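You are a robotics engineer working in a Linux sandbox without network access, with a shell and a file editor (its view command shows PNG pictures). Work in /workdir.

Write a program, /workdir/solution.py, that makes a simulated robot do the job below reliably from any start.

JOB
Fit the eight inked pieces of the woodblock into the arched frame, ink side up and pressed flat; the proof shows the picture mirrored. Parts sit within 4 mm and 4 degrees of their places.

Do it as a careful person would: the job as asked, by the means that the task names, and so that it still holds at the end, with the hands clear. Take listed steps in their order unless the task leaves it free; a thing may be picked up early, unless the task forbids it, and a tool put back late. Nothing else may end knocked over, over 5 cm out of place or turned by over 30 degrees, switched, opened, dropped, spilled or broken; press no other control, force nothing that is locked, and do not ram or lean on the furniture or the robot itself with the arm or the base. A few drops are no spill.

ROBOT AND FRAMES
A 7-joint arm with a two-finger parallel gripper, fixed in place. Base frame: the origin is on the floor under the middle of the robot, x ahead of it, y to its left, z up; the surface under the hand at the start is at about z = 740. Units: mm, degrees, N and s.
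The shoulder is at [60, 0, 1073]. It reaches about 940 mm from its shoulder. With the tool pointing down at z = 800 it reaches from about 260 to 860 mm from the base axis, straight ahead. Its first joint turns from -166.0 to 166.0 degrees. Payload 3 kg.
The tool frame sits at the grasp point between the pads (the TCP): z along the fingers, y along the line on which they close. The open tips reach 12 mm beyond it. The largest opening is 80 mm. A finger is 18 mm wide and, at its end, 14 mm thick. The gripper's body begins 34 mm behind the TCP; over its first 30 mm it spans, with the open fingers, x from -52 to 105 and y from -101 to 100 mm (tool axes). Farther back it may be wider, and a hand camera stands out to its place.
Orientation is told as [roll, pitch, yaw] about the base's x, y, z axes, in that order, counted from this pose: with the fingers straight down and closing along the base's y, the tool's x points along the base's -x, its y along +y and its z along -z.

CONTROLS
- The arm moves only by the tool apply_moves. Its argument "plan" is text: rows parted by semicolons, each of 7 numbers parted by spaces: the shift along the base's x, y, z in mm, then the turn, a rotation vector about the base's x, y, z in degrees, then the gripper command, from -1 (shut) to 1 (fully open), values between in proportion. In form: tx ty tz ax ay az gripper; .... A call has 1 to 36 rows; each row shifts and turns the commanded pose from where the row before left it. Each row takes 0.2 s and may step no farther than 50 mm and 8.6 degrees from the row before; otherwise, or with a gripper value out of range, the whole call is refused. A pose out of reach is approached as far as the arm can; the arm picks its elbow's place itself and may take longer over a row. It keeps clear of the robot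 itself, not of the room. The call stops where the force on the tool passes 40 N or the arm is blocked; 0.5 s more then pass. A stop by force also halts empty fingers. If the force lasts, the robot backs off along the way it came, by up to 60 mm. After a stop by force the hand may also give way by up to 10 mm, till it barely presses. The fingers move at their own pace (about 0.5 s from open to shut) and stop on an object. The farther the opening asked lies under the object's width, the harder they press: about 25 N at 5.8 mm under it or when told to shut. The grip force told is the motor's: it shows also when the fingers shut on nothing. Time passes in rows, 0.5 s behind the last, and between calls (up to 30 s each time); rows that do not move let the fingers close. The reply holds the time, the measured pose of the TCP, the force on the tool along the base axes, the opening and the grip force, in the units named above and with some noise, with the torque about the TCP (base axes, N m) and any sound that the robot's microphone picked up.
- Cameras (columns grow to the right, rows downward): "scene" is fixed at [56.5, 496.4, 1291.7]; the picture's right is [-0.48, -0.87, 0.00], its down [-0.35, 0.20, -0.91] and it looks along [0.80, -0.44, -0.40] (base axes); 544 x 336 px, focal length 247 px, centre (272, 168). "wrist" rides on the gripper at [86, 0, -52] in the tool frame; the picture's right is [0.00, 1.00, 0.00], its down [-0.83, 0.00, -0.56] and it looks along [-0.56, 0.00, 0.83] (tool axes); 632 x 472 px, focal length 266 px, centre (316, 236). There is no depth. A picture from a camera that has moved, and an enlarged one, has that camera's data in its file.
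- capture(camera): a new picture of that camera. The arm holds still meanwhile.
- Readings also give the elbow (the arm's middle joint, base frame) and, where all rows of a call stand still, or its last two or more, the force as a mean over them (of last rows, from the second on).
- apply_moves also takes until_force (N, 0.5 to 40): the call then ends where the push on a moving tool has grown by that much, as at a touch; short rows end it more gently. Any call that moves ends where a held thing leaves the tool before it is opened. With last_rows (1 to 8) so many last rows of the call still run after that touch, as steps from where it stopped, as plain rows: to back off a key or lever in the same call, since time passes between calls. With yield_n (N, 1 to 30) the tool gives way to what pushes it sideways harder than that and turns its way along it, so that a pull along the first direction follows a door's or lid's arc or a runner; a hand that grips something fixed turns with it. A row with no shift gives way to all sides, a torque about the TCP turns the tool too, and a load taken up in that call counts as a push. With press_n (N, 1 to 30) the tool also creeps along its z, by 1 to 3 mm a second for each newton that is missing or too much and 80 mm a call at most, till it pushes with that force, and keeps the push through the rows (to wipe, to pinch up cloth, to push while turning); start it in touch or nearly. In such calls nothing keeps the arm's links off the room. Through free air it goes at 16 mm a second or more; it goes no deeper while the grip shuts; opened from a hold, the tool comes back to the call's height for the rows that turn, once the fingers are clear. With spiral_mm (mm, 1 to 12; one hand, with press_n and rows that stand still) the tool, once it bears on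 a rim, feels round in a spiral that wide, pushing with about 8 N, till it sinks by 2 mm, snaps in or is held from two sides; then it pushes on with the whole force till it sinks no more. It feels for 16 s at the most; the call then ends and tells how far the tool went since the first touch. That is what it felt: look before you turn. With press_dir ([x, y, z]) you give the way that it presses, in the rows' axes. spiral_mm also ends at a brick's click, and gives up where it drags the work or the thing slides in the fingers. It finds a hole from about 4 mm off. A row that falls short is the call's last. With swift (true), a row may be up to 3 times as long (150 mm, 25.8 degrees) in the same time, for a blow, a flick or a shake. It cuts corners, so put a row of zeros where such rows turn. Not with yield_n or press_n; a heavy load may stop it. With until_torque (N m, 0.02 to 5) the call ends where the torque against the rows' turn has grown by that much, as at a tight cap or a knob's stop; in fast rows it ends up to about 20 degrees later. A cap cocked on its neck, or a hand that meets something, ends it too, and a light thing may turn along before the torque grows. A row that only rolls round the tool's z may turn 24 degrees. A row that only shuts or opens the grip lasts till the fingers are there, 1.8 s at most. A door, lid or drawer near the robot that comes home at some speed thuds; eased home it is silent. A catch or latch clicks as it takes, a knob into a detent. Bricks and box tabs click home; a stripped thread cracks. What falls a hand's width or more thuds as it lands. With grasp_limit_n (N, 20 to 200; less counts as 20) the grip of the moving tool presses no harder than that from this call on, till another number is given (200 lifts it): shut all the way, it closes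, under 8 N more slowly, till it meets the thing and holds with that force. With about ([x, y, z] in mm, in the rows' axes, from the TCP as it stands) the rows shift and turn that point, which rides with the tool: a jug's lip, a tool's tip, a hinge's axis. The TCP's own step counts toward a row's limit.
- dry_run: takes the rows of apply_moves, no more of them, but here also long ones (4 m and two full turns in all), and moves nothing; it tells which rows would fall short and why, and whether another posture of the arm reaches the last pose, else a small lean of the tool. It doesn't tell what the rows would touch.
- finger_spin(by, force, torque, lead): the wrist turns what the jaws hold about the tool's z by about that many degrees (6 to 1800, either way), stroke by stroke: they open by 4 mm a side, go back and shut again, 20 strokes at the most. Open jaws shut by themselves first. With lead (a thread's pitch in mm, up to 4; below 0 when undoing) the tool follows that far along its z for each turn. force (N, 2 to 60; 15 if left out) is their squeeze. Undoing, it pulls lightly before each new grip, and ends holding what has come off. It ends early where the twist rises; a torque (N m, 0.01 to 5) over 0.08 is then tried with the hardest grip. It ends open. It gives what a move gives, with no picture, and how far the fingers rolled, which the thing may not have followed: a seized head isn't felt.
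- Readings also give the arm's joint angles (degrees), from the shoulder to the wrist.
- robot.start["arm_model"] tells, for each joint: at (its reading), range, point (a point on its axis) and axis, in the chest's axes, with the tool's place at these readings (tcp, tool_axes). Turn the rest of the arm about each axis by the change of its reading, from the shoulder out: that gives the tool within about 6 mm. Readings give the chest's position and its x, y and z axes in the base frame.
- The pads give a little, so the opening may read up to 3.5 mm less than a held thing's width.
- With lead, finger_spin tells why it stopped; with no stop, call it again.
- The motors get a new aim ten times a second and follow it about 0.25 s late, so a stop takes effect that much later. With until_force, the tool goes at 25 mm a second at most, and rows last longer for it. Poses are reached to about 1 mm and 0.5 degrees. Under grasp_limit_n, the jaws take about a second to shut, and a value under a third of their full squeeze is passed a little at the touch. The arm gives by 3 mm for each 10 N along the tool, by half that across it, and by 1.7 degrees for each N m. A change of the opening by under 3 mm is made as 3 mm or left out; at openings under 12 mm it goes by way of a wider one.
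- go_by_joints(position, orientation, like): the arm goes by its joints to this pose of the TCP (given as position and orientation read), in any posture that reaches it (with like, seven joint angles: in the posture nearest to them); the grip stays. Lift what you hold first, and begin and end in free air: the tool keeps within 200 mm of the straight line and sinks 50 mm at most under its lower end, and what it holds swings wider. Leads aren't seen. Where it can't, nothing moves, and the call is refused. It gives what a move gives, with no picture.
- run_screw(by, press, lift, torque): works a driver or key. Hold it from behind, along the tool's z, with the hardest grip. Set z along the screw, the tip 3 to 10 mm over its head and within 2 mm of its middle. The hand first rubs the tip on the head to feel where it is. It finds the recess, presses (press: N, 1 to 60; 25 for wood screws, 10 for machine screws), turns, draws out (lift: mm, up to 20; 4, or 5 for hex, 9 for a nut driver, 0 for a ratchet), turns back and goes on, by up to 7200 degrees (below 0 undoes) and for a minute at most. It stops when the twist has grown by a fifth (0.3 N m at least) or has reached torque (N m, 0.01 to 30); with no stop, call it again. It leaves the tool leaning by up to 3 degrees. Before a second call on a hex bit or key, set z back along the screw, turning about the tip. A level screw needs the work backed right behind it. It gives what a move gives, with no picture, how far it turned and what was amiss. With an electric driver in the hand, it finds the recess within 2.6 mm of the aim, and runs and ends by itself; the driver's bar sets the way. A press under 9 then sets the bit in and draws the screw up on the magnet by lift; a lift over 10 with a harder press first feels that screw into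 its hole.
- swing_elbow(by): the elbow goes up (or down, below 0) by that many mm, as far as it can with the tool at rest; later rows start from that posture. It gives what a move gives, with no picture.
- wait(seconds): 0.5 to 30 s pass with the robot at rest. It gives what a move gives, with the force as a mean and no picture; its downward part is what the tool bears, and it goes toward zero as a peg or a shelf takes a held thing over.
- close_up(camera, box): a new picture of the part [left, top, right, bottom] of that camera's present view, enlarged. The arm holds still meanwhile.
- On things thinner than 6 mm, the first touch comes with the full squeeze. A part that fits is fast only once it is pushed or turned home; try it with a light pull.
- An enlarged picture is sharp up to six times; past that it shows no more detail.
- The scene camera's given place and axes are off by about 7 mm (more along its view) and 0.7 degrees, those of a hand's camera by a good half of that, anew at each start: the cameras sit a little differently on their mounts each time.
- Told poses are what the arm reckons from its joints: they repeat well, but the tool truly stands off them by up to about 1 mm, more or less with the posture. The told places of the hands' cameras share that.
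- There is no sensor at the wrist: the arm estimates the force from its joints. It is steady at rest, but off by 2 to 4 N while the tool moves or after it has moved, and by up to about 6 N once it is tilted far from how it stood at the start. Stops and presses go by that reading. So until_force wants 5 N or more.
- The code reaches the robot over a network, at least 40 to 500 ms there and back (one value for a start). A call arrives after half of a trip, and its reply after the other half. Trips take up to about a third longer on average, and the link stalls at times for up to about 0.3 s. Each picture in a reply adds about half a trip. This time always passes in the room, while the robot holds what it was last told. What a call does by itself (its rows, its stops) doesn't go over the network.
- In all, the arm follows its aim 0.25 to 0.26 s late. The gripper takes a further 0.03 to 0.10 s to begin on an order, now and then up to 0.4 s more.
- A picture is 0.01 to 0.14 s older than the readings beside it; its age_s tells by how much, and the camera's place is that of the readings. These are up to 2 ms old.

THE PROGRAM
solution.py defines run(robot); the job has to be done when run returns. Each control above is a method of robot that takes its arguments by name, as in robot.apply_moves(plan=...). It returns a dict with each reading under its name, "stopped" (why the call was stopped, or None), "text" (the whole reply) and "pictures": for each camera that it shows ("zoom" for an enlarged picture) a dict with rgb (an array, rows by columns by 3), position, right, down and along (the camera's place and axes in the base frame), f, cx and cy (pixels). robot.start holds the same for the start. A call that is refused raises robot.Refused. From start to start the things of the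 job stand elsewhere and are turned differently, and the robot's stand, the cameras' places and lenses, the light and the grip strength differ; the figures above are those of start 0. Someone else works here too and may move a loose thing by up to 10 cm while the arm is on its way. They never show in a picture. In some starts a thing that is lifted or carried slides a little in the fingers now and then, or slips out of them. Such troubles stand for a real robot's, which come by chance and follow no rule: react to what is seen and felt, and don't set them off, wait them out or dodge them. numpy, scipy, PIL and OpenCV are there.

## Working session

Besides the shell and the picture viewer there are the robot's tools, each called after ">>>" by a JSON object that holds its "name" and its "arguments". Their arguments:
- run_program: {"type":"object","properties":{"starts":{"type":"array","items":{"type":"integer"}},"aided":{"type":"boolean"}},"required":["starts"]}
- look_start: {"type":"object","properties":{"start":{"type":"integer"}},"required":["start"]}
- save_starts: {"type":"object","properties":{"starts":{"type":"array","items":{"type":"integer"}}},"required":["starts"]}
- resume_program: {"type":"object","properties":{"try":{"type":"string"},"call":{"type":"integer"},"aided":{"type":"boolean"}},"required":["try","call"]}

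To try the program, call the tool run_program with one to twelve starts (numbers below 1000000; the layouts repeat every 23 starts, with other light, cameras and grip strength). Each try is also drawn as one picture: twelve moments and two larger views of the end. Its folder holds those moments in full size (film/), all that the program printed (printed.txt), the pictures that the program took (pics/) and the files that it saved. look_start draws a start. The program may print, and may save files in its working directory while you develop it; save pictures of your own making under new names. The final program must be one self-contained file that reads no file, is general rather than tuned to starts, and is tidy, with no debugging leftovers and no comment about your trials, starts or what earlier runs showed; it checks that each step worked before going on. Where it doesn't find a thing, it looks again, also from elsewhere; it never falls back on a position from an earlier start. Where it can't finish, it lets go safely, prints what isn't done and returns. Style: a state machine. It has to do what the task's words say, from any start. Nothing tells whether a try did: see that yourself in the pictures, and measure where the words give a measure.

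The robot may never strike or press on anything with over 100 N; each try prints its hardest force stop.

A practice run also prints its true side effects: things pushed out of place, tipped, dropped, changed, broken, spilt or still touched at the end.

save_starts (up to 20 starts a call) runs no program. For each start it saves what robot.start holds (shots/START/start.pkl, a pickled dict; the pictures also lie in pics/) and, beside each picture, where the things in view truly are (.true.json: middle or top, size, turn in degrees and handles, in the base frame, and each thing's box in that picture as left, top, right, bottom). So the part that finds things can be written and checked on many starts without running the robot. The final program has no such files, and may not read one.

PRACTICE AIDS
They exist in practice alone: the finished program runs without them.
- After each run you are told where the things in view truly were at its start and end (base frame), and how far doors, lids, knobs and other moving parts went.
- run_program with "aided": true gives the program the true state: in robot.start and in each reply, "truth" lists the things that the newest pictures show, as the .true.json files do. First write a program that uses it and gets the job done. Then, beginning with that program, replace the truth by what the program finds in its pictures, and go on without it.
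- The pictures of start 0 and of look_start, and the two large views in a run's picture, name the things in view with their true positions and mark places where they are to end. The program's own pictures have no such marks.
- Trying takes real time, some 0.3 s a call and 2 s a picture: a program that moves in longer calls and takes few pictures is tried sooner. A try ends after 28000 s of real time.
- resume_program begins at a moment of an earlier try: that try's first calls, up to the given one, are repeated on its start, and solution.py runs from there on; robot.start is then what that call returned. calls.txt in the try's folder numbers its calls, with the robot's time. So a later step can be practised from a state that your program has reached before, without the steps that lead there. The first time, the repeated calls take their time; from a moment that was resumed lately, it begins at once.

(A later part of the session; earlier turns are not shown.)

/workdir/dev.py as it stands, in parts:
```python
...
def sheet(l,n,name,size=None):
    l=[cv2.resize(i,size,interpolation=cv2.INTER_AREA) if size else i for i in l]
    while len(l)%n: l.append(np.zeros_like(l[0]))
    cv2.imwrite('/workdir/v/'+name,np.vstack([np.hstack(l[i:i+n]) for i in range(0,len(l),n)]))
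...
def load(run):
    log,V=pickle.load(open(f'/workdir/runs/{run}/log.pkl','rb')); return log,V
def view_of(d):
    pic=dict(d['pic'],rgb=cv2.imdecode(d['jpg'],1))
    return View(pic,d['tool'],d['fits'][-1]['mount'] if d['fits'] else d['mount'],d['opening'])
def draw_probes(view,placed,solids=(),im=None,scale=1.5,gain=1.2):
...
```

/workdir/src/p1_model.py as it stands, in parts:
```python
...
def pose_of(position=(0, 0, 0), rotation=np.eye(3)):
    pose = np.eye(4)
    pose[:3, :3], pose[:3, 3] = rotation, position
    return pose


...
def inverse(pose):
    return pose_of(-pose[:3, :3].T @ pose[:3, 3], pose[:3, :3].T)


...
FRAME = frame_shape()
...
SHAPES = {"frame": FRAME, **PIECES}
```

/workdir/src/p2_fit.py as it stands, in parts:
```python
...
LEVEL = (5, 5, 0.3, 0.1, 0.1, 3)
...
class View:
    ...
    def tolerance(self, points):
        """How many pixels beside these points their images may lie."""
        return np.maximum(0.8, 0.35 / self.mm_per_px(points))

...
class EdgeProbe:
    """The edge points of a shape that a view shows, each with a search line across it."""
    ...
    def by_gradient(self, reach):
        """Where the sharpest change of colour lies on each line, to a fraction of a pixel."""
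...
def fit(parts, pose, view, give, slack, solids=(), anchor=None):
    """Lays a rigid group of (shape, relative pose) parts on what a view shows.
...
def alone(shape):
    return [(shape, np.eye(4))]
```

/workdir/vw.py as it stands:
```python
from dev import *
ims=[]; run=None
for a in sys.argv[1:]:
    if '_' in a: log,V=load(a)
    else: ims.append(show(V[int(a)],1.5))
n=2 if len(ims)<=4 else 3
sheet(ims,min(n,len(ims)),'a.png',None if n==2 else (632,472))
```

```bash
cd /workdir && grep -v "^     mv" runs/015_start28/trace.txt | cut -c1-420 | sed -n '4,48p'
```

```text
[94] find_pieces None -> choose #5 #6(stre 0.18/1.00 i0.33) #7(stre 0.94/1.00 i0.00) #8(gabl 0.94/0.99 i0.71) #9(tree 0.99/1.00 i0.72) #10(step 0.48/0.58 i0.85) #11(step 0.33/0.66 i0.83) #12(low  0.96/0.99 i0.71) #13(even 0.97/0.99 i0.91) #14(sun 0.94/0.99 i0.89) #15 #16 #17(step 0.98/0.72 i0.76) #18 #19(stre 0.95/1.00 i0.01) #20 #21(stre 0.47/0.96 i0.60) #22(day  0.93/0.80 i0.72) #23 #24(stre 0.73/1.00 i0.01)
[111] approach street -> find_pieces #25(stre 0.89/1.00 i0.00)
[204] find_pieces street -> choose #26 #27 #28(stre 0.89/1.00 i0.02) #29(gabl 0.96/1.00 i0.61) #30(tree 0.97/0.97 i0.76) #31(step 0.23/0.96 i0.80) #32(step 0.17/0.86 i0.81) #33(day  0.94/0.93 i0.89) #34(even 0.92/0.97 i0.91) #35(stre 0.98/1.00 i0.17) #36(stre 0.30/0.56 i0.00) #37 #38 #39 #40(step 0.98/0.72 i0.72) #41(low  0.83/0.88 i0.70) #42(sun 1.00/0.98 i0.90) #43 #44 #45 #46(stre 0.95/1.00 i0.01) #47 #48(stre 1.0
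[218] approach street -> close_in #52(stre 0.92/1.00 i0.00) piece [497.27,198.55,756.06] tilt 162 r 480 grasp [-5.83,-2.36,-25.64] hd -172 lean 160 roll 0 w 23 c 4.8 tip 80
[231] close_in street -> approach #53(stre 0.60/0.90)
[233] approach street -> find_pieces #54(stre 0.93/1.00 i0.17)
[325] find_pieces street -> choose #55 #56 #57 #58(stre 0.98/1.00 i0.13) #59(gabl 0.96/1.00 i0.60) #60(tree 0.94/1.00 i0.75) #61(step 0.35/0.60 i0.75) #62(day  0.90/0.88 i0.89) #63(even 0.92/0.97 i0.92) #64(stre 0.97/1.00 i0.16) #65(stre 0.28/0.58 i0.00) #66 #67 #68 #69(step 0.99/0.74 i0.72) #70(low  0.84/0.93 i0.75) #71(sun 0.98/0.98 i0.89) #72 #73(stre 0.95/1.00 i0.01) #74(stre 0.10/0.86 i0.37) #75 #76(stre 1.00/1.
[343] approach street -> find_pieces #81(stre 0.92/1.00 i0.00)
[431] find_pieces street -> choose #82 #83 #84(stre 0.94/1.00 i0.03) #85(gabl 0.98/1.00 i0.59) #86(tree 0.97/1.00 i0.75) #87(step 0.30/0.62 i0.83) #88(day  0.92/0.91 i0.88) #89(even 0.93/0.97 i0.91) #90(stre 0.97/1.00 i0.18) #91(stre 0.52/0.44 i0.00) #92 #93 #94(step 0.98/0.73 i0.76) #95(low  0.84/0.86 i0.69) #96(sun 0.99/0.98 i0.89) #97 #98(stre 0.96/1.00 i0.01) #99(stre 0.33/0.99 i0.56) #100 #101(stre 1.00/1.00 i0.
[447] approach street -> find_pieces #105(stre 0.87/1.00 i0.00)
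[536] find_pieces street -> choose #106 #107 #108(gabl 0.98/1.00 i0.60) #109(tree 0.96/0.90 i0.77) #110(day  0.94/0.93 i0.87) #111(even 0.93/0.97 i0.91) #112(stre 0.96/1.00 i0.19) #113(stre 0.55/0.61 i0.00) #114 #115 #116 #117(step 0.97/0.73 i0.76) #118(low  0.83/0.84 i0.70) #119(sun 1.00/0.98 i0.89) #120 #121(stre 0.96/1.00 i0.00) #122(stre 0.34/0.98 i0.57) #123 #124(stre 1.00/1.00 i0.00) #125(stre 0.25/0.83 i0.00) 
[550] approach street -> close_in #128(stre 0.91/1.00 i0.00) piece [497.53,203.51,752.31] tilt 169 r 483 grasp [-5.83,-2.36,-25.64] hd -172 lean 160 roll 0 w 23 c 5.2 tip 80
[560] close_in street -> take #129(stre 0.71/0.87)
[569] take street -> find_pieces
[599] find_pieces street -> choose #130 #131 #132(gabl 0.97/1.00 i0.59) #133(tree 0.96/1.00 i0.75) #134(step 0.28/0.51 i0.87) #135(day  0.93/0.95 i0.89) #136(even 0.92/0.97 i0.91) #137(stre 1.00/1.00 i0.13) #138(stre 0.73/0.63 i0.00) #139 #140(step 0.98/0.73 i0.77) #141(low  0.84/0.89 i0.70) #142(sun 0.99/0.98 i0.89)
[613] approach street -> find_pieces #143(stre 0.56/0.86 i0.00)
[641] find_pieces street -> choose #144 #145 #146(gabl 0.87/0.61 i0.66) #147(tree 0.96/1.00 i0.72) #148(low  0.95/0.99 i0.71) #149(day  0.97/0.96 i0.88) #150(even 0.98/0.98 i0.92) #151(sun 0.96/1.00 i0.82) #152(stre 0.95/1.00 i0.01) #153 #154(step 0.98/0.73 i0.73)
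[648] approach street -> close_in #155(stre 0.96/0.97) piece [473.16,210.67,756.38] tilt 90 r 464 grasp [0.3,-15.09,-11.] hd 1 lean 90 roll 57 w 22 c 0.0 tip 22
[653] close_in street -> take #156(stre 0.93/0.88)
[659] take street -> set_aside
[667] set_aside street -> push_over
[675] push_over street -> find_pieces
[703] find_pieces street -> choose #157 #158(stre 0.96/1.00 i0.74) #159(gabl 0.97/1.00 i0.59) #160(tree 0.94/0.62 i0.84) #161(low  0.88/0.99 i0.73) #162(even 0.86/0.53) #163 #164(step 0.98/0.71 i0.79) #165(even 0.94/1.00 i0.90) #166(sun 1.00/0.98 i0.90) #167 #168(day  0.92/0.80 i0.73)
[708] approach street -> close_in #169(stre 0.97/0.99) piece [477.18,213.06,762.19] tilt 0 r 468 grasp [-22.,-1.8,3.] hd 0 lean 0 roll 0 w 20 c 0.1
[710] close_in street -> take #170(stre 0.97/0.82)
[717] take street -> carry
[723] carry street -> align #171(stre 0.94/0.42) inhand [0.38,0.25,-0.04,-0.25,-0.19,-0.21] w 19.4
[727] align street -> align #172(stre 0.96/0.42)(fram 0.83/0.44) err [0.35,-1.08,-10.15,-0.01,-0.35,-0.29] entry [0.,0.] fr [627.42,-49.32,-89.96]
[727] align street -> lower #173(stre 0.98/0.42)(fram 0.94/0.39) err [-0.2,0.11,0.24,-0.02,-0.09,0.2] entry [0.,0.] fr [627.4,-49.55,-89.95]
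[738] lower street -> align
[741] align street -> align #174(stre 0.96/0.37)(fram 0.92/0.36) err [0.57,-1.29,3.06,3.27,-0.41,0.17] entry [0.,0.] fr [627.18,-49.52,-89.98]
[741] align street -> lower #175(stre 0.93/0.37)(fram 1.00/0.35) err [-0.06,0.61,0.02,-0.18,-0.19,0.19] entry [0.,0.] fr [627.46,-48.96,-89.96]
[752] lower street -> align
[755] align street -> align #176(stre 0.94/0.36)(fram 1.00/0.31) err [0.74,0.24,3.49,3.18,-0.45,0.32] entry [0.,0.] fr [627.23,-48.21,-89.92]
[759] align street -> align #177(stre 0.96/0.36)(fram 0.66/0.39) err [0.77,-0.25,0.51,0.04,0.14,-0.25] entry [0.,0.] fr [627.59,-48.69,-89.94]
[759] align street -> lower #178(stre 0.96/0.36)(fram 0.66/0.40) err [0.11,-0.21,0.42,0.03,0.15,-0.26] entry [0.,0.] fr [627.52,-48.66,-89.95]
[770] lower street -> put_back
[782] put_back street -> find_pieces
[814] find_pieces street -> choose #179 #180(stre 0.97/1.00 i0.72) #181(gabl 0.97/1.00 i0.59) #182(tree 0.97/0.86 i0.77) #183(step 0.23/0.65 i0.84) #184(day  0.94/0.56) #185(even 0.93/0.97 i0.91) #186 #187(step 0.98/0.72 i0.76) #188(low  0.83/0.85 i0.75) #189(sun 0.99/0.98 i0.89) #190 #191(day  0.94/0.82 i0.73)
[819] approach gabled house -> close_in #192(gabl 0.98/0.99) piece [666.44,354.47,768.62] tilt 13 r 702 grasp [-0.25,0.,3.] hd 90 lean 0 roll 0 w 47 c -2.8
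[821] close_in gabled house -> take #193(gabl 0.97/0.99)
[827] take gabled house -> carry
DROP gabled house [598.6,94.7,883.6] 45
[840] recover gabled house -> find_pieces
[854] find_pieces gabled house -> choose #194 #195(stre 0.91/1.00 i0.71) #196(gabl 0.91/0.99 i0.63) #197(tree 0.98/1.00 i0.70) #198(step 0.88/0.98 i0.75) #199(low  0.97/0.99 i0.71) #200(day  0.91/0.96 i0.89) #201 #202(even 0.94/1.00 i0.92) #203(sun 0.96/0.98 i0.88)
```

```bash
cd /workdir && grep -n "" runs/015_start28/trace.txt | cut -c1-200 | awk -F: '/carry street/{f=1} f{print} /put_back street/{if(f)exit}'; python vw.py 015_start28 169 173 175 178
```

```text
35:[723] carry street -> align #171(stre 0.94/0.42) inhand [0.38,0.25,-0.04,-0.25,-0.19,-0.21] w 19.4
36:[727] align street -> align #172(stre 0.96/0.42)(fram 0.83/0.44) err [0.35,-1.08,-10.15,-0.01,-0.35,-0.29] entry [0.,0.] fr [627.42,-49.32,-89.96]
37:[727] align street -> lower #173(stre 0.98/0.42)(fram 0.94/0.39) err [-0.2,0.11,0.24,-0.02,-0.09,0.2] entry [0.,0.] fr [627.4,-49.55,-89.95]
38:     mv 11 [0.,0.,-11.] {'until_force': 7.0} -> [567.0, -32.6, 801.8] F [1.4, -0.3, 0.4] w 19.4  
39:     mv 16 [-0.29,-0.21,-15.97] {'until_force': 7.0} -> [567.5, -33.1, 790.5] F [0.6, -0.9, 0.5] w 19.4 stopped in row 16: the force on the tool changed by as much as was ask 
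40:     mv 5 [-0.79,0.3,-4.67] {'until_force': 14.0} -> [567.2, -32.3, 789.9] F [0.3, -1.6, 8.2] w 19.4  
41:[738] lower street -> align
42:[741] align street -> align #174(stre 0.96/0.37)(fram 0.92/0.36) err [0.57,-1.29,3.06,3.27,-0.41,0.17] entry [0.,0.] fr [627.18,-49.52,-89.98]
43:[741] align street -> lower #175(stre 0.93/0.37)(fram 1.00/0.35) err [-0.06,0.61,0.02,-0.18,-0.19,0.19] entry [0.,0.] fr [627.46,-48.96,-89.96]
44:     mv 11 [0.,0.,-11.] {'until_force': 7.0} -> [566.9, -33.2, 801.2] F [1.9, 0.5, 0.4] w 19.4  
45:     mv 16 [-0.14,0.61,-15.66] {'until_force': 7.0} -> [567.2, -33.6, 789.8] F [-0.6, -1.2, 2.4] w 19.4 stopped in row 16: the force on the tool changed by as much as was ask 
46:     mv 4 [-0.44,1.01,-4.26] {'until_force': 14.0} -> [567.2, -33.1, 789.7] F [-0.6, -0.6, 9.3] w 19.4  
47:[752] lower street -> align
48:[755] align street -> align #176(stre 0.94/0.36)(fram 1.00/0.31) err [0.74,0.24,3.49,3.18,-0.45,0.32] entry [0.,0.] fr [627.23,-48.21,-89.92]
49:[759] align street -> align #177(stre 0.96/0.36)(fram 0.66/0.39) err [0.77,-0.25,0.51,0.04,0.14,-0.25] entry [0.,0.] fr [627.59,-48.69,-89.94]
50:[759] align street -> lower #178(stre 0.96/0.36)(fram 0.66/0.40) err [0.11,-0.21,0.42,0.03,0.15,-0.26] entry [0.,0.] fr [627.52,-48.66,-89.95]
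51:     mv 11 [0.,0.,-11.] {'until_force': 7.0} -> [566.6, -32.3, 800.9] F [0.6, 0.0, 0.5] w 19.4  
52:     mv 16 [0.21,-0.4,-15.66] {'until_force': 7.0} -> [567.0, -30.6, 788.3] F [0.1, 2.9, 3.4] w 19.4 stopped in row 16: the force on the tool changed by as much as was ask 
53:     mv 4 [-0.19,-2.1,-3.07] {'until_force': 14.0} -> [567.0, -30.6, 788.2] F [0.0, 9.4, 9.6] w 19.4  
54:[770] lower street -> put_back
55:     mv 12 [0.,0.,-24.35] {'until_force': 6} -> [477.7, 192.1, 766.8] F [1.4, -1.3, -0.9] w 19.4 stopped in row 10: the force on the tool changed by as much as was ask 
56:[782] put_back street -> find_pieces
```

View /workdir/v/a.png

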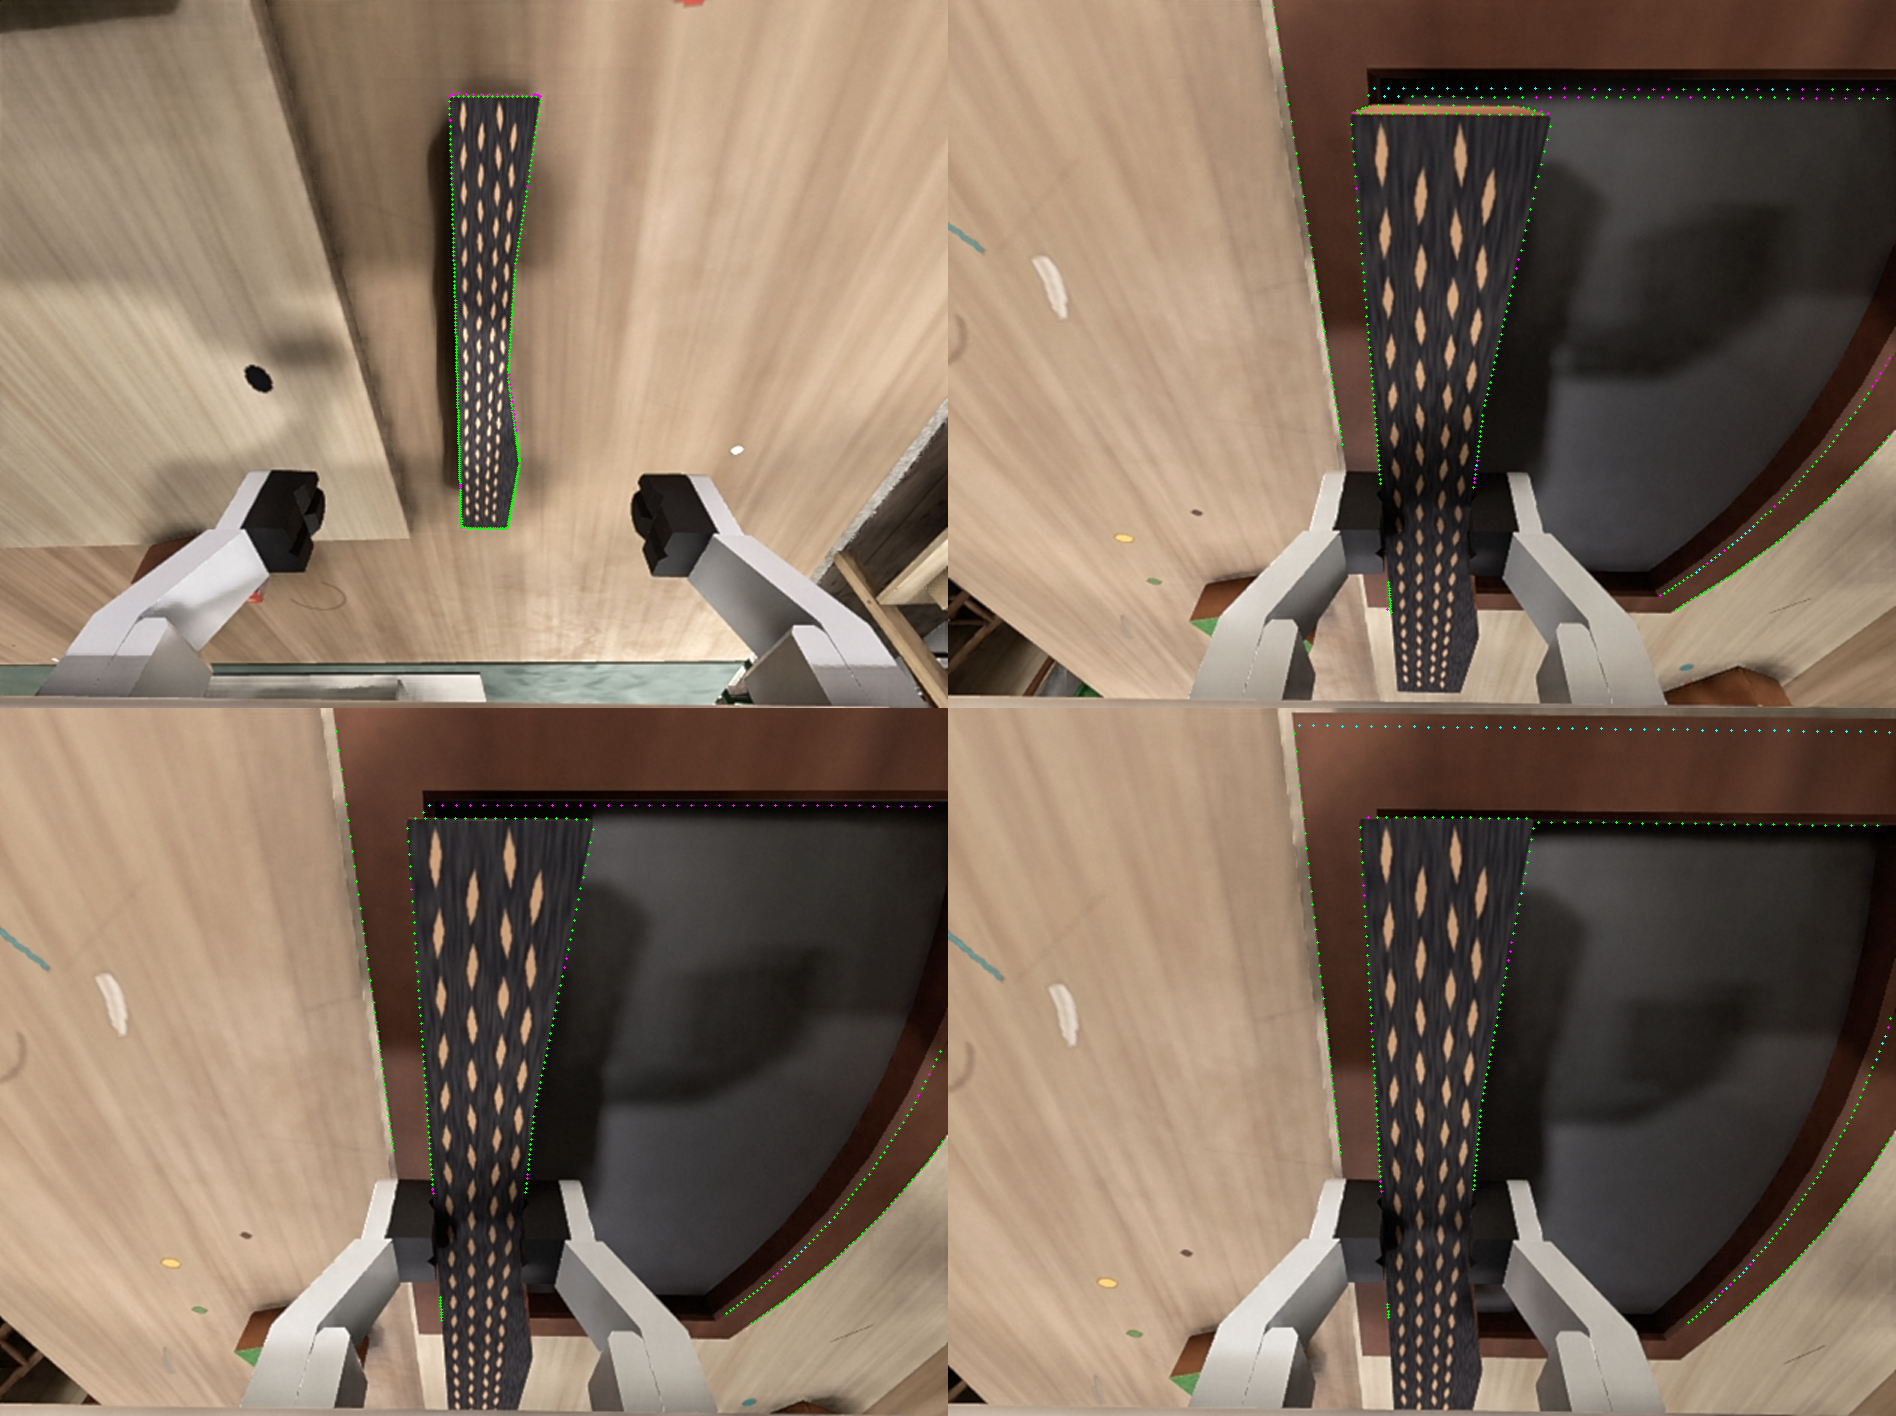

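```bash
cd /workdir && head -4 runs/015_start28/trace.txt | cut -c1-250; head -4 runs/014_start28/trace.txt | cut -c1-250; grep -m3 "align street" runs/014_start28/trace.txt | cut -c1-200; cat t37.py; python - <<'E'
from dev import *
log,V=load('015_start28')
for i in (172,173,174,175,176,177,178):
    for f in V[i]['fits']:
        if f['parts'][0][0]=='frame': print(i,np.round(f['init'][:3,3],2),np.round(f['pose'][:3,3],2),round(f['match'],2),f['slack'], V[i]['truth'].get('arched block frame',{}).get('centre'))
E
```

```text
[4] find_frame None -> feel_floor #0(fram 0.96/1.00) frame [625.95,-45.55,768.57] mount [85.8,0.27,-50.3]
     mv 36 [0.,0.,-36.] {'until_force': 7.0} -> [626.4, -45.8, 772.8] F [0.1, -0.3, 0.3] w 0.0 stopped in row 30: the force on the tool changed by as much as was ask 
[18] feel_floor None -> calibrate frame [625.95,-45.55,771.4] mount [85.8,0.27,-50.3]
[34] calibrate None -> find_pieces #1(fram 0.98/0.96) #2(fram 0.87/1.00) #3(fram 0.93/1.00) #4(fram 0.88/1.00) frame [627.52,-48.52,771.4] mount [86.08,-1.15,-52.73]
[4] find_frame None -> feel_floor #0(fram 0.94/1.00) frame [626.09,-45.44,768.46] mount [85.8,0.27,-50.3]
     mv 36 [0.,0.,-36.] {'until_force': 7.0} -> [626.5, -46.3, 772.8] F [1.2, -0.2, 0.8] w 0.0 stopped in row 32: the force on the tool changed by as much as was ask 
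[17] feel_floor None -> calibrate frame [626.09,-45.44,771.4] mount [85.8,0.27,-50.3]
[34] calibrate None -> find_pieces #1(fram 0.98/0.94) #2(fram 0.86/1.00) #3(fram 0.92/1.00) #4(fram 0.90/1.00) frame [627.51,-48.53,771.4] mount [86.05,-0.78,-52.78]
[384] align street -> align #89(stre 0.98/0.42)(fram 0.99/0.43) err [4.91,1.42,-10.46,0.38,-0.08,-1.14] entry [0.,0.] fr [632.93,-47.77,-90.77]
[384] align street -> lower #90(stre 0.98/0.42)(fram 0.94/0.39) err [0.33,-0.25,-0.27,-0.14,-0.22,-0.14] entry [0.,0.] fr [632.97,-47.64,-90.78]
from dev import *
log,V=load(sys.argv[1]); ims=[]
for a in sys.argv[2:]:
    d=V[int(a)]; v=view_of(d); f=d['fits'][0]
    im=draw_probes(v,[(SHAPES[n],f['pose']@p) for n,p in f['parts']],[(SHAPES[n],p) for n,p in f['solids']],scale=2.5,gain=1.5)
    ims.append(im[100:950,200:1400]); t=[t for k,t in d['truth'].items() if 'frame' in k][0]
    print(a,f['match'],f['pose'][:3,3],heading_of(f['pose']),t['centre'],t['yaw'],t['tilt'],[(k[:3],t['centre']) for k,t in d['truth'].items() if 'piece' in k])
    g=fit(alone(FRAME),f['pose'],v,FREE,3,[(SHAPES[n],f['pose']@p) for n,p in f['parts'][1:]]); print('  alone',g.match,step_between(f['pose'],g.pose))
sheet(ims,1,'a.png')
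172 [627.52 -48.52 771.4 ] [627.42 -49.32 771.45] 0.83 3 [627.0, -48.0, 762.0]
173 [627.42 -49.32 771.4 ] [627.4  -49.55 771.43] 0.94 3 [627.0, -48.0, 762.0]
174 [627.4  -49.55 771.4 ] [627.18 -49.52 771.24] 0.92 3 [627.0, -48.0, 762.0]
175 [627.18 -49.52 771.4 ] [627.46 -48.96 771.32] 1.0 3 [627.0, -48.0, 762.0]
176 [627.46 -48.96 771.4 ] [627.23 -48.21 771.39] 1.0 3 [627.0, -48.0, 762.0]
177 [627.23 -48.21 771.4 ] [627.59 -48.69 771.6 ] 0.66 3 [627.0, -48.0, 762.0]
178 [627.59 -48.69 771.4 ] [627.52 -48.66 771.43] 0.66 3 [627.0, -48.0, 762.0]
```

```bash
cd /workdir && grep -v "^     mv" runs/015_start28/trace.txt | cut -c1-330 | sed -n '49,120p'
```

```text
[863] approach gabled house -> close_in #204(gabl 0.97/0.99) piece [615.79,109.02,774.32] tilt 0 r 566 grasp [-0.25,0.,6.] hd 90 lean 7 roll -7 w 47 c 9.2
[866] close_in gabled house -> take #205(gabl 0.99/0.99)
[873] take gabled house -> carry
[875] carry gabled house -> align #206(gabl 0.99/0.75) inhand [0.7,-1.32,0.83,-0.55,-0.06,-0.52] w 46.3
[880] align gabled house -> align #207(gabl 1.00/0.75)(fram 0.71/0.65) err [0.71,1.82,-10.69,0.16,-0.06,0.12] entry [0.,0.] fr [628.25,-47.08,-89.88]
[880] align gabled house -> lower #208(gabl 0.97/0.75)(fram 0.73/0.59) err [0.27,-0.15,-0.36,0.02,0.31,0.16] entry [0.,0.] fr [628.36,-47.23,-89.87]
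[888] lower gabled house -> let_go
[891] let_go gabled house -> check
[894] check gabled house -> choose #209(fram 0.99/0.84)(gabl 0.99/0.99 i0.72) fr [627.2,-48.5,-90.] off ga[-0.1,1.3,0.]
[906] press gabled house -> choose
[909] approach tree -> close_in #210(tree 0.95/0.99) piece [464.03,-230.43,761.63] tilt 0 r 465 grasp [-0.31,0.,3.] hd 90 lean 0 roll 0 w 53 c -2.7
[914] close_in tree -> take #211(tree 0.95/0.99)
[920] take tree -> carry
[924] carry tree -> align #212(tree 0.92/0.76) inhand [0.42,0.11,0.11,-0.2,-0.1,-0.27] w 52.3
[929] align tree -> align #213(tree 0.95/0.76)(fram 0.75/0.49) err [-0.43,0.94,-10.24,-0.47,-0.25,-0.28] entry [0.,0.] fr [626.53,-47.42,-89.88]
[935] align tree -> align #214(tree 0.91/0.77)(fram 0.68/0.44) err [0.55,-0.71,-0.9,-0.39,-0.45,-0.53] entry [0.,0.] fr [626.26,-47.73,-89.9]
[935] align tree -> lower #215(tree 0.98/0.77)(fram 0.73/0.42) err [-0.07,-0.09,0.94,0.76,0.26,0.19] entry [0.,0.] fr [626.45,-47.39,-89.85]
[942] lower tree -> let_go
[946] let_go tree -> check
[948] check tree -> choose #216(fram 0.99/0.79)(tree 0.95/0.99 i0.82)(gabl 0.99/0.99 i0.74) fr [627.47,-47.95,-89.98] off ga[0.,1.3,0.] tr[-0.1,0.1,-0.4]
[960] press tree -> choose
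[964] approach stepped house -> close_in #217(step 0.95/1.00) piece [785.82,-330.31,773.48] tilt 0 r 797 grasp [0.,-0.,3.] hd 90 lean 4 roll 4 w 45 c 0.7
[968] close_in stepped house -> take #218(step 1.00/1.00)
[975] take stepped house -> carry
DROP stepped house [643.1,-101.4,886.2] 45
[988] recover stepped house -> find_pieces
[990] find_pieces stepped house -> check #219 #220(stre 0.95/1.00 i0.74) #221(step 0.94/0.98 i0.81) #222(low  0.95/0.78 i0.72) #223(day  0.96/0.95 i0.87) #224(even 0.97/0.98 i0.92) #225(sun 0.95/0.99 i0.90)
[1000] check stepped house -> choose #226(fram 0.99/0.76)(gabl 0.99/0.99 i0.73) fr [627.41,-48.3,-90.] off ga[0.1,1.3,0.1] tr[-0.1,0.1,-0.4]
[1003] approach stepped house -> close_in #227(step 0.95/1.00) piece [639.92,-100.25,805.67] tilt 0 r 588 grasp [0.,-0.,3.] hd 90 lean 0 roll 0 w 45 c -2.8
[1009] close_in stepped house -> take #228(step 0.99/1.00)
[1016] take stepped house -> carry
[1018] carry stepped house -> align #229(step 0.96/0.78) inhand [-0.44,0.08,1.15,0.12,-0.05,-0.11] w 44.4
[1018] align stepped house -> find_frame #230(step 1.00/0.78)(fram 0.51/0.69) err [-0.5,-0.31,-10.25,-0.14,0.27,-0.49] entry [0.,-1.] fr [627.41,-48.3,-90.]
[1021] find_frame stepped house -> carry #231(fram 0.74/0.67) frame [628.06,-48.42,771.4] mount [86.08,-1.15,-52.73]
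[1026] carry stepped house -> align #232(step 0.99/0.78) inhand [-0.5,0.04,1.14,0.15,-0.06,-0.12] w 44.4
[1026] align stepped house -> find_frame #233(step 0.99/0.78)(fram 0.50/0.69) err [-0.08,-0.62,-9.23,0.05,0.07,-0.46] entry [0.,-1.] fr [628.06,-48.42,-89.96]
[1029] find_frame stepped house -> carry #234(fram 0.75/0.67) frame [627.66,-48.6,771.4] mount [86.08,-1.15,-52.73]
[1034] carry stepped house -> align #235(step 0.98/0.78) inhand [-0.53,0.04,1.16,0.15,-0.06,-0.14] w 44.4
[1034] align stepped house -> find_frame #236(step 1.00/0.78)(fram 0.50/0.69) err [-0.03,0.07,-10.22,-0.15,0.07,-0.31] entry [0.,-1.] fr [627.66,-48.6,-89.9]
[1037] find_frame stepped house -> carry #237(fram 0.74/0.67) frame [627.65,-48.39,771.4] mount [86.08,-1.15,-52.73]
[1042] carry stepped house -> align #238(step 0.98/0.78) inhand [-0.55,0.04,1.17,0.15,-0.06,-0.15] w 44.4
[1042] align stepped house -> find_frame #239(step 1.00/0.78)(fram 0.50/0.69) err [0.36,-0.1,-9.61,-0.14,0.16,-0.28] entry [0.,-1.] fr [627.65,-48.39,-89.97]
[1045] find_frame stepped house -> carry #240(fram 0.75/0.68) frame [628.02,-48.06,771.4] mount [86.08,-1.15,-52.73]
[1049] carry stepped house -> align #241(step 0.98/0.78) inhand [-0.57,0.05,1.18,0.14,-0.04,-0.16] w 44.4
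[1049] align stepped house -> find_frame #242(step 0.99/0.78)(fram 0.49/0.69) err [0.,0.42,-10.31,-0.23,-0.03,-0.14] entry [0.,-1.] fr [628.02,-48.06,-89.93]
[1052] find_frame stepped house -> carry #243(fram 0.74/0.67) frame [627.92,-48.25,771.4] mount [86.08,-1.15,-52.73]
[1057] carry stepped house -> align #244(step 0.98/0.78) inhand [-0.6,0.05,1.19,0.15,-0.05,-0.16] w 44.4
[1057] align stepped house -> find_frame #245(step 1.00/0.77)(fram 0.52/0.69) err [0.08,0.07,-9.37,0.28,-0.13,0.12] entry [0.,-1.] fr [627.92,-48.25,-89.95]
[1060] find_frame stepped house -> carry #246(fram 0.75/0.67) frame [627.63,-48.28,771.4] mount [86.08,-1.15,-52.73]
[1065] carry stepped house -> align #247(step 0.96/0.78) inhand [-0.63,0.05,1.22,0.15,-0.04,-0.17] w 44.4
[1065] align stepped house -> find_frame #248(step 1.00/0.77)(fram 0.50/0.69) err [-1.03,0.11,-9.47,0.08,-0.13,0.11] entry [0.,-1.] fr [627.63,-48.28,-89.96]
[1068] find_frame stepped house -> carry #249(fram 0.75/0.67) frame [628.17,-48.22,771.4] mount [86.08,-1.15,-52.73]
[1072] carry stepped house -> align #250(step 0.98/0.78) inhand [-0.64,0.05,1.21,0.18,-0.03,-0.18] w 44.4
[1072] align stepped house -> find_frame #251(step 0.99/0.77)(fram 0.49/0.69) err [-0.77,0.07,-9.86,-0.1,-0.14,-0.05] entry [0.,-1.] fr [628.17,-48.22,-90.01]
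The frame was not found.
[1072] find_frame stepped house -> None frame [628.17,-48.22,771.4] mount [86.08,-1.15,-52.73]
Not seated: street, stepped house, low house, day sky, evening sky, sun
EVENTS approach:stre>find_pieces close_in:stre>approach approach:stre>find_pieces approach:stre>find_pieces approach:stre>find_pieces take:stre>find_pieces approach:stre>find_pieces take:stre>set_aside set_aside:stre>push_over push_over:stre>find_pieces lower:stre>align lower:stre>align lower:stre>put_back put_back:stre>find_pie
```

```bash
cd /workdir && python - <<'E'
from dev import *
log,V=load('015_start28'); ims=[]
for a in (230,207,214,231):
    d=V[a]; v=view_of(d); f=[f for f in d['fits'] if f['parts'][0][0]=='frame'][0]
    ims.append(draw_probes(v,[(SHAPES[n],f['pose']@p) for n,p in f['parts']],[(SHAPES[n],p) for n,p in f['solids']],scale=1.5,gain=1.3))
sheet(ims,2,'a.png')
E
grep -n "def draw_probes" -A22 dev.py
```

```text
40:def draw_probes(view,placed,solids=(),im=None,scale=1.5,gain=1.2):
41-    if im is None: im=cv2.resize(np.clip(view.rgb[:,:,::-1]*gain,0,255).astype('u1'),None,fx=scale,fy=scale,interpolation=cv2.INTER_CUBIC)
42-    for i,(sh,pose) in enumerate(placed):
43-        pr=EdgeProbe(view,sh,pose,[*solids,*placed[:i],*placed[i+1:]])
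44-        if not len(pr.points): continue
45-        off,found=pr.by_gradient(2.5)
46-        for p,o,f,mm in zip(pr.pixels,off,found,view.mm_per_px(pr.points)):
47-            cv2.circle(im,tuple(np.round((p+.5)*scale-.5).astype(int)),1,(0,255,0) if f and abs(o)<max(.8,.25/mm) else (255,0,255) if f else (255,255,0),-1)
48-    return im
49-def show(d,scale=1.5,only=None):
50-    v=view_of(d); best={}
51-    for f in d['fits']:
52-        if f['match']>=best.get(f['parts'][0][0],{'match':-1})['match']: best[f['parts'][0][0]]=f
53-    im=draw_probes(v,[],scale=scale)
54-    for k,f in best.items():
55-        if only and k!=only: continue
56-        draw_probes(v,[(SHAPES[n],f['pose']@p) for n,p in f['parts']],[(SHAPES[n],p) for n,p in f['solids']],im,scale)
57-    return im
```

View /workdir/v/a.png

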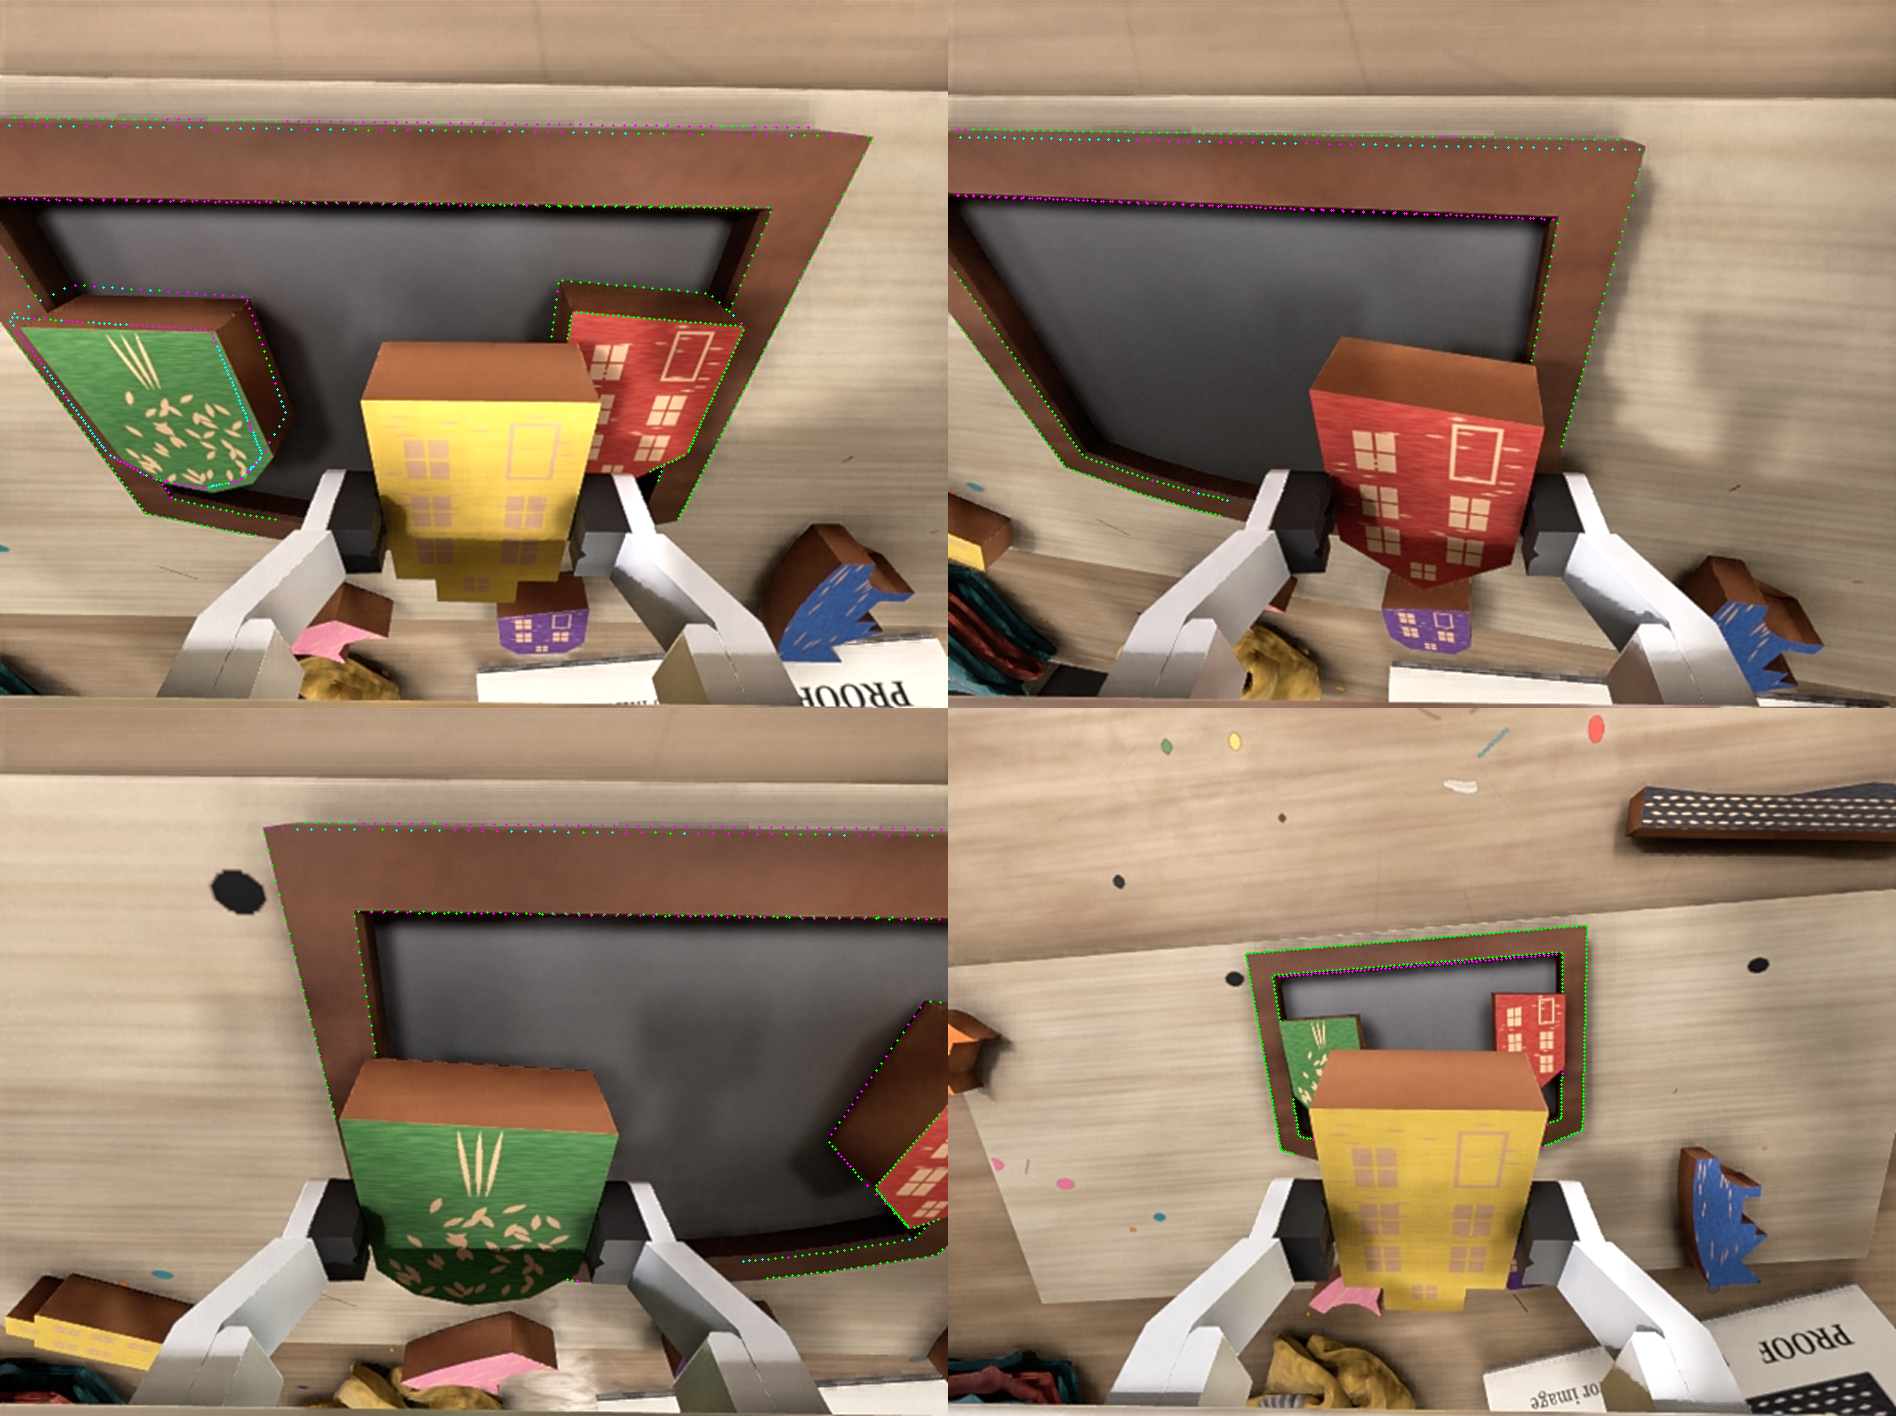

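```bash
cd /workdir && cat > t42.py <<'E'
from dev import *
# frame fits in align: match statistics, and the street's first view from several starts
import collections
M=collections.defaultdict(list)
for run in sorted(glob.glob('runs/01[245]_start*')):
    log,V=load(run[5:]); first=True
    for i,d in enumerate(V):
        if not d['state'] or d['state'][0]!='align': continue
        fs=[f for f in d['fits'] if f['parts'][0][0]=='frame']
        if not fs: continue
        f=fs[0]; M[d['state'][1]].append(f['match'])
        if d['state'][1]=='street' and first:
            first=False; v=view_of(d); S=[(SHAPES[n],p) for n,p in f['solids']]; out=[]
            for dx in (-3,-1.5,0,1.5,3):
                g=fit(alone(FRAME),f['init']@pose_of([dx,0,0]),v,LEVEL,3,S,anchor=f['init'])
                out.append('%5.1f/%.2f'%((inverse(f['init'])@g.pose)[0,3],g.match))
            print(run[5:].ljust(12),i,' '.join(out),'seen %.2f'%g.seen)
for k,m in M.items(): print(k,len(m),np.round(np.percentile(m,(0,5,25,50)),2))
E
python t42.py
```

```text
012_start10  21  -0.7/0.95  -0.7/0.95  -0.7/0.95   1.9/0.70   1.9/0.70 seen 0.55
012_start12  59  -0.9/1.00  -0.9/1.00  -0.9/1.00   1.9/0.71   2.8/0.72 seen 0.54
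012_start13  30  -0.3/1.00  -0.3/1.00  -0.3/1.00  -0.3/1.00   2.9/0.71 seen 0.54
012_start14  27  -0.2/1.00  -0.2/1.00  -0.2/1.00   1.9/0.72   1.9/0.72 seen 0.54
012_start15  33  -0.9/0.99  -0.9/0.99  -0.9/0.99  -0.9/0.99   0.6/0.79 seen 0.43
012_start2   21  -0.3/0.92  -0.3/0.92  -0.3/0.92   1.5/0.73   2.4/0.72 seen 0.51
012_start20  35  -0.2/0.98  -0.2/0.98  -0.2/0.98  -0.2/0.98   1.9/0.95 seen 0.38
012_start22  41   0.2/0.99   0.2/0.99   0.2/0.99   0.2/0.99   0.2/0.99 seen 0.28
012_start3   28  -0.4/1.00  -0.4/1.00  -0.4/1.00   1.4/1.00   1.4/1.00 seen 0.35
012_start6   19  -0.1/1.00  -0.1/1.00  -0.1/1.00  -0.1/1.00   2.1/0.68 seen 0.49
012_start8   19  -2.5/0.75  -0.6/0.99  -0.6/0.99  -0.6/0.99   1.3/0.68 seen 0.46
012_start9   21   0.4/1.00   0.4/1.00   0.4/1.00   0.4/1.00   0.4/1.00 seen 0.36
014_start0   21  -0.7/0.99  -0.7/0.99  -0.7/0.99   1.4/0.80   1.4/0.80 seen 0.45
014_start1   17  -0.8/0.96  -0.8/0.96  -0.8/0.96   2.1/0.65   2.1/0.64 seen 0.52
014_start12  20  -0.9/1.00  -0.9/1.00  -0.9/1.00   1.7/0.72   1.8/0.69 seen 0.55
014_start28  89  -0.8/0.99  -0.8/0.99  -0.8/0.99   2.3/0.84   2.4/0.82 seen 0.45
014_start4   17  -0.4/1.00  -0.4/1.00  -0.4/1.00  -0.4/1.00   3.2/0.58 seen 0.56
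014_start5   84   0.1/0.66   0.1/0.69   0.3/0.65   1.5/0.57   1.6/0.57 seen 0.38
014_start51  45   0.1/0.62   0.1/0.62   0.1/0.62   1.0/0.63   0.9/0.63 seen 0.44
014_start7   22   0.7/1.00   0.7/1.00   0.7/1.00   0.7/1.00   0.7/1.00 seen 0.32
015_start24  20  -0.7/1.00  -0.7/1.00  -0.7/1.00   0.6/0.74   0.6/0.74 seen 0.47
015_start26  39   0.0/1.00   0.0/1.00   0.0/1.00   0.0/1.00   0.0/1.00 seen 0.32
015_start28  172  -2.0/0.99  -2.0/0.99   0.8/0.83   1.0/0.85   1.0/0.85 seen 0.44
015_start29  19  -0.8/0.99  -0.8/0.99  -0.8/0.99  -0.8/0.99   1.1/0.69 seen 0.50
015_start31  32  -0.2/0.99  -0.2/0.99  -0.2/0.99  -0.2/0.99  -0.2/0.99 seen 0.31
015_start33  20  -2.3/1.00  -0.8/0.99  -0.8/0.99   0.6/0.74   0.6/0.74 seen 0.45
015_start36  54  -0.4/1.00  -0.4/1.00  -0.4/1.00  -0.4/1.00   1.7/0.87 seen 0.35
street 66 [0.62 0.7  0.95 0.99]
gabled house 56 [0.71 0.82 0.89 0.91]
tree 67 [0.56 0.74 0.88 0.9 ]
stepped house 67 [0.49 0.5  0.83 0.89]
low house 56 [0.76 0.84 0.89 0.91]
day sky 63 [0.69 0.75 0.89 0.9 ]
evening sky 71 [0.42 0.44 0.81 0.87]
sun 54 [0.87 0.87 0.88 0.9 ]
```

```bash
cd /workdir && cat > t43.py <<'E'
from dev import *
def count(pose,v,S):
    p=EdgeProbe(v,FRAME,pose,S); off,found=p.by_gradient(2.5); h=found&(abs(off)<v.tolerance(p.points))
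    return h.sum(),len(h)
for run in sorted(glob.glob('runs/01[245]_start*')):
    log,V=load(run[5:])
    for i,d in enumerate(V):
        if not d['state'] or d['state']!=('align','street'): continue
        f=[f for f in d['fits'] if f['parts'][0][0]=='frame'][0]
        v=view_of(d); S=[(SHAPES[n],p) for n,p in f['solids']]; out={}
        for dx in (-3,-1.5,0,1.5,3):
            g=fit(alone(FRAME),f['init']@pose_of([dx,0,0]),v,LEVEL,3,S,anchor=f['init'])
            out[round((inverse(f['init'])@g.pose)[0,3]*2)/2]='%.2f %d/%d'%(g.match,*count(g.pose,v,S))
        if len(out)>1: print(run[5:].ljust(12),i,' | '.join('%.1f: %s'%kv for kv in out.items()))
        break
E
python t43.py; python t37.py 014_start51 45 >/dev/null
```

```text
012_start10  21 -0.5: 0.95 255/263 | 2.0: 0.70 209/309
012_start12  59 -1.0: 1.00 308/308 | 2.0: 0.71 218/308 | 3.0: 0.72 211/305
012_start13  30 -0.5: 1.00 258/258 | 3.0: 0.71 197/300
012_start14  27 0.0: 1.00 297/302 | 2.0: 0.72 198/304
012_start15  33 -1.0: 0.99 243/245 | 0.5: 0.79 213/243
012_start2   21 -0.5: 0.92 231/255 | 1.5: 0.73 194/274 | 2.5: 0.72 185/283
012_start20  35 0.0: 0.98 210/217 | 2.0: 0.95 205/220
012_start3   28 -0.5: 1.00 182/194 | 1.5: 1.00 159/181
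012_start6   19 0.0: 1.00 255/255 | 2.0: 0.68 190/253
012_start8   19 -2.5: 0.75 149/243 | -0.5: 0.99 239/241 | 1.5: 0.68 184/240
014_start0   21 -0.5: 0.99 223/230 | 1.5: 0.80 185/231
014_start1   17 -1.0: 0.96 268/274 | 2.0: 0.64 177/290
014_start12  20 -1.0: 1.00 307/307 | 1.5: 0.72 215/311 | 2.0: 0.69 211/310
014_start28  89 -1.0: 0.99 230/242 | 2.5: 0.82 167/250
014_start4   17 -0.5: 1.00 311/311 | 3.0: 0.58 177/314
014_start5   84 0.0: 0.69 123/217 | 0.5: 0.65 115/216 | 1.5: 0.57 119/214
014_start51  45 0.0: 0.62 133/246 | 1.0: 0.63 137/246
015_start24  20 -0.5: 1.00 262/262 | 0.5: 0.74 222/262
015_start28  172 -2.0: 0.99 231/245 | 1.0: 0.85 172/248
015_start29  19 -1.0: 0.99 257/258 | 1.0: 0.69 205/257
015_start33  20 -2.5: 1.00 205/249 | -1.0: 0.99 247/249 | 0.5: 0.74 203/250
015_start36  54 -0.5: 1.00 187/187 | 1.5: 0.87 153/196
```

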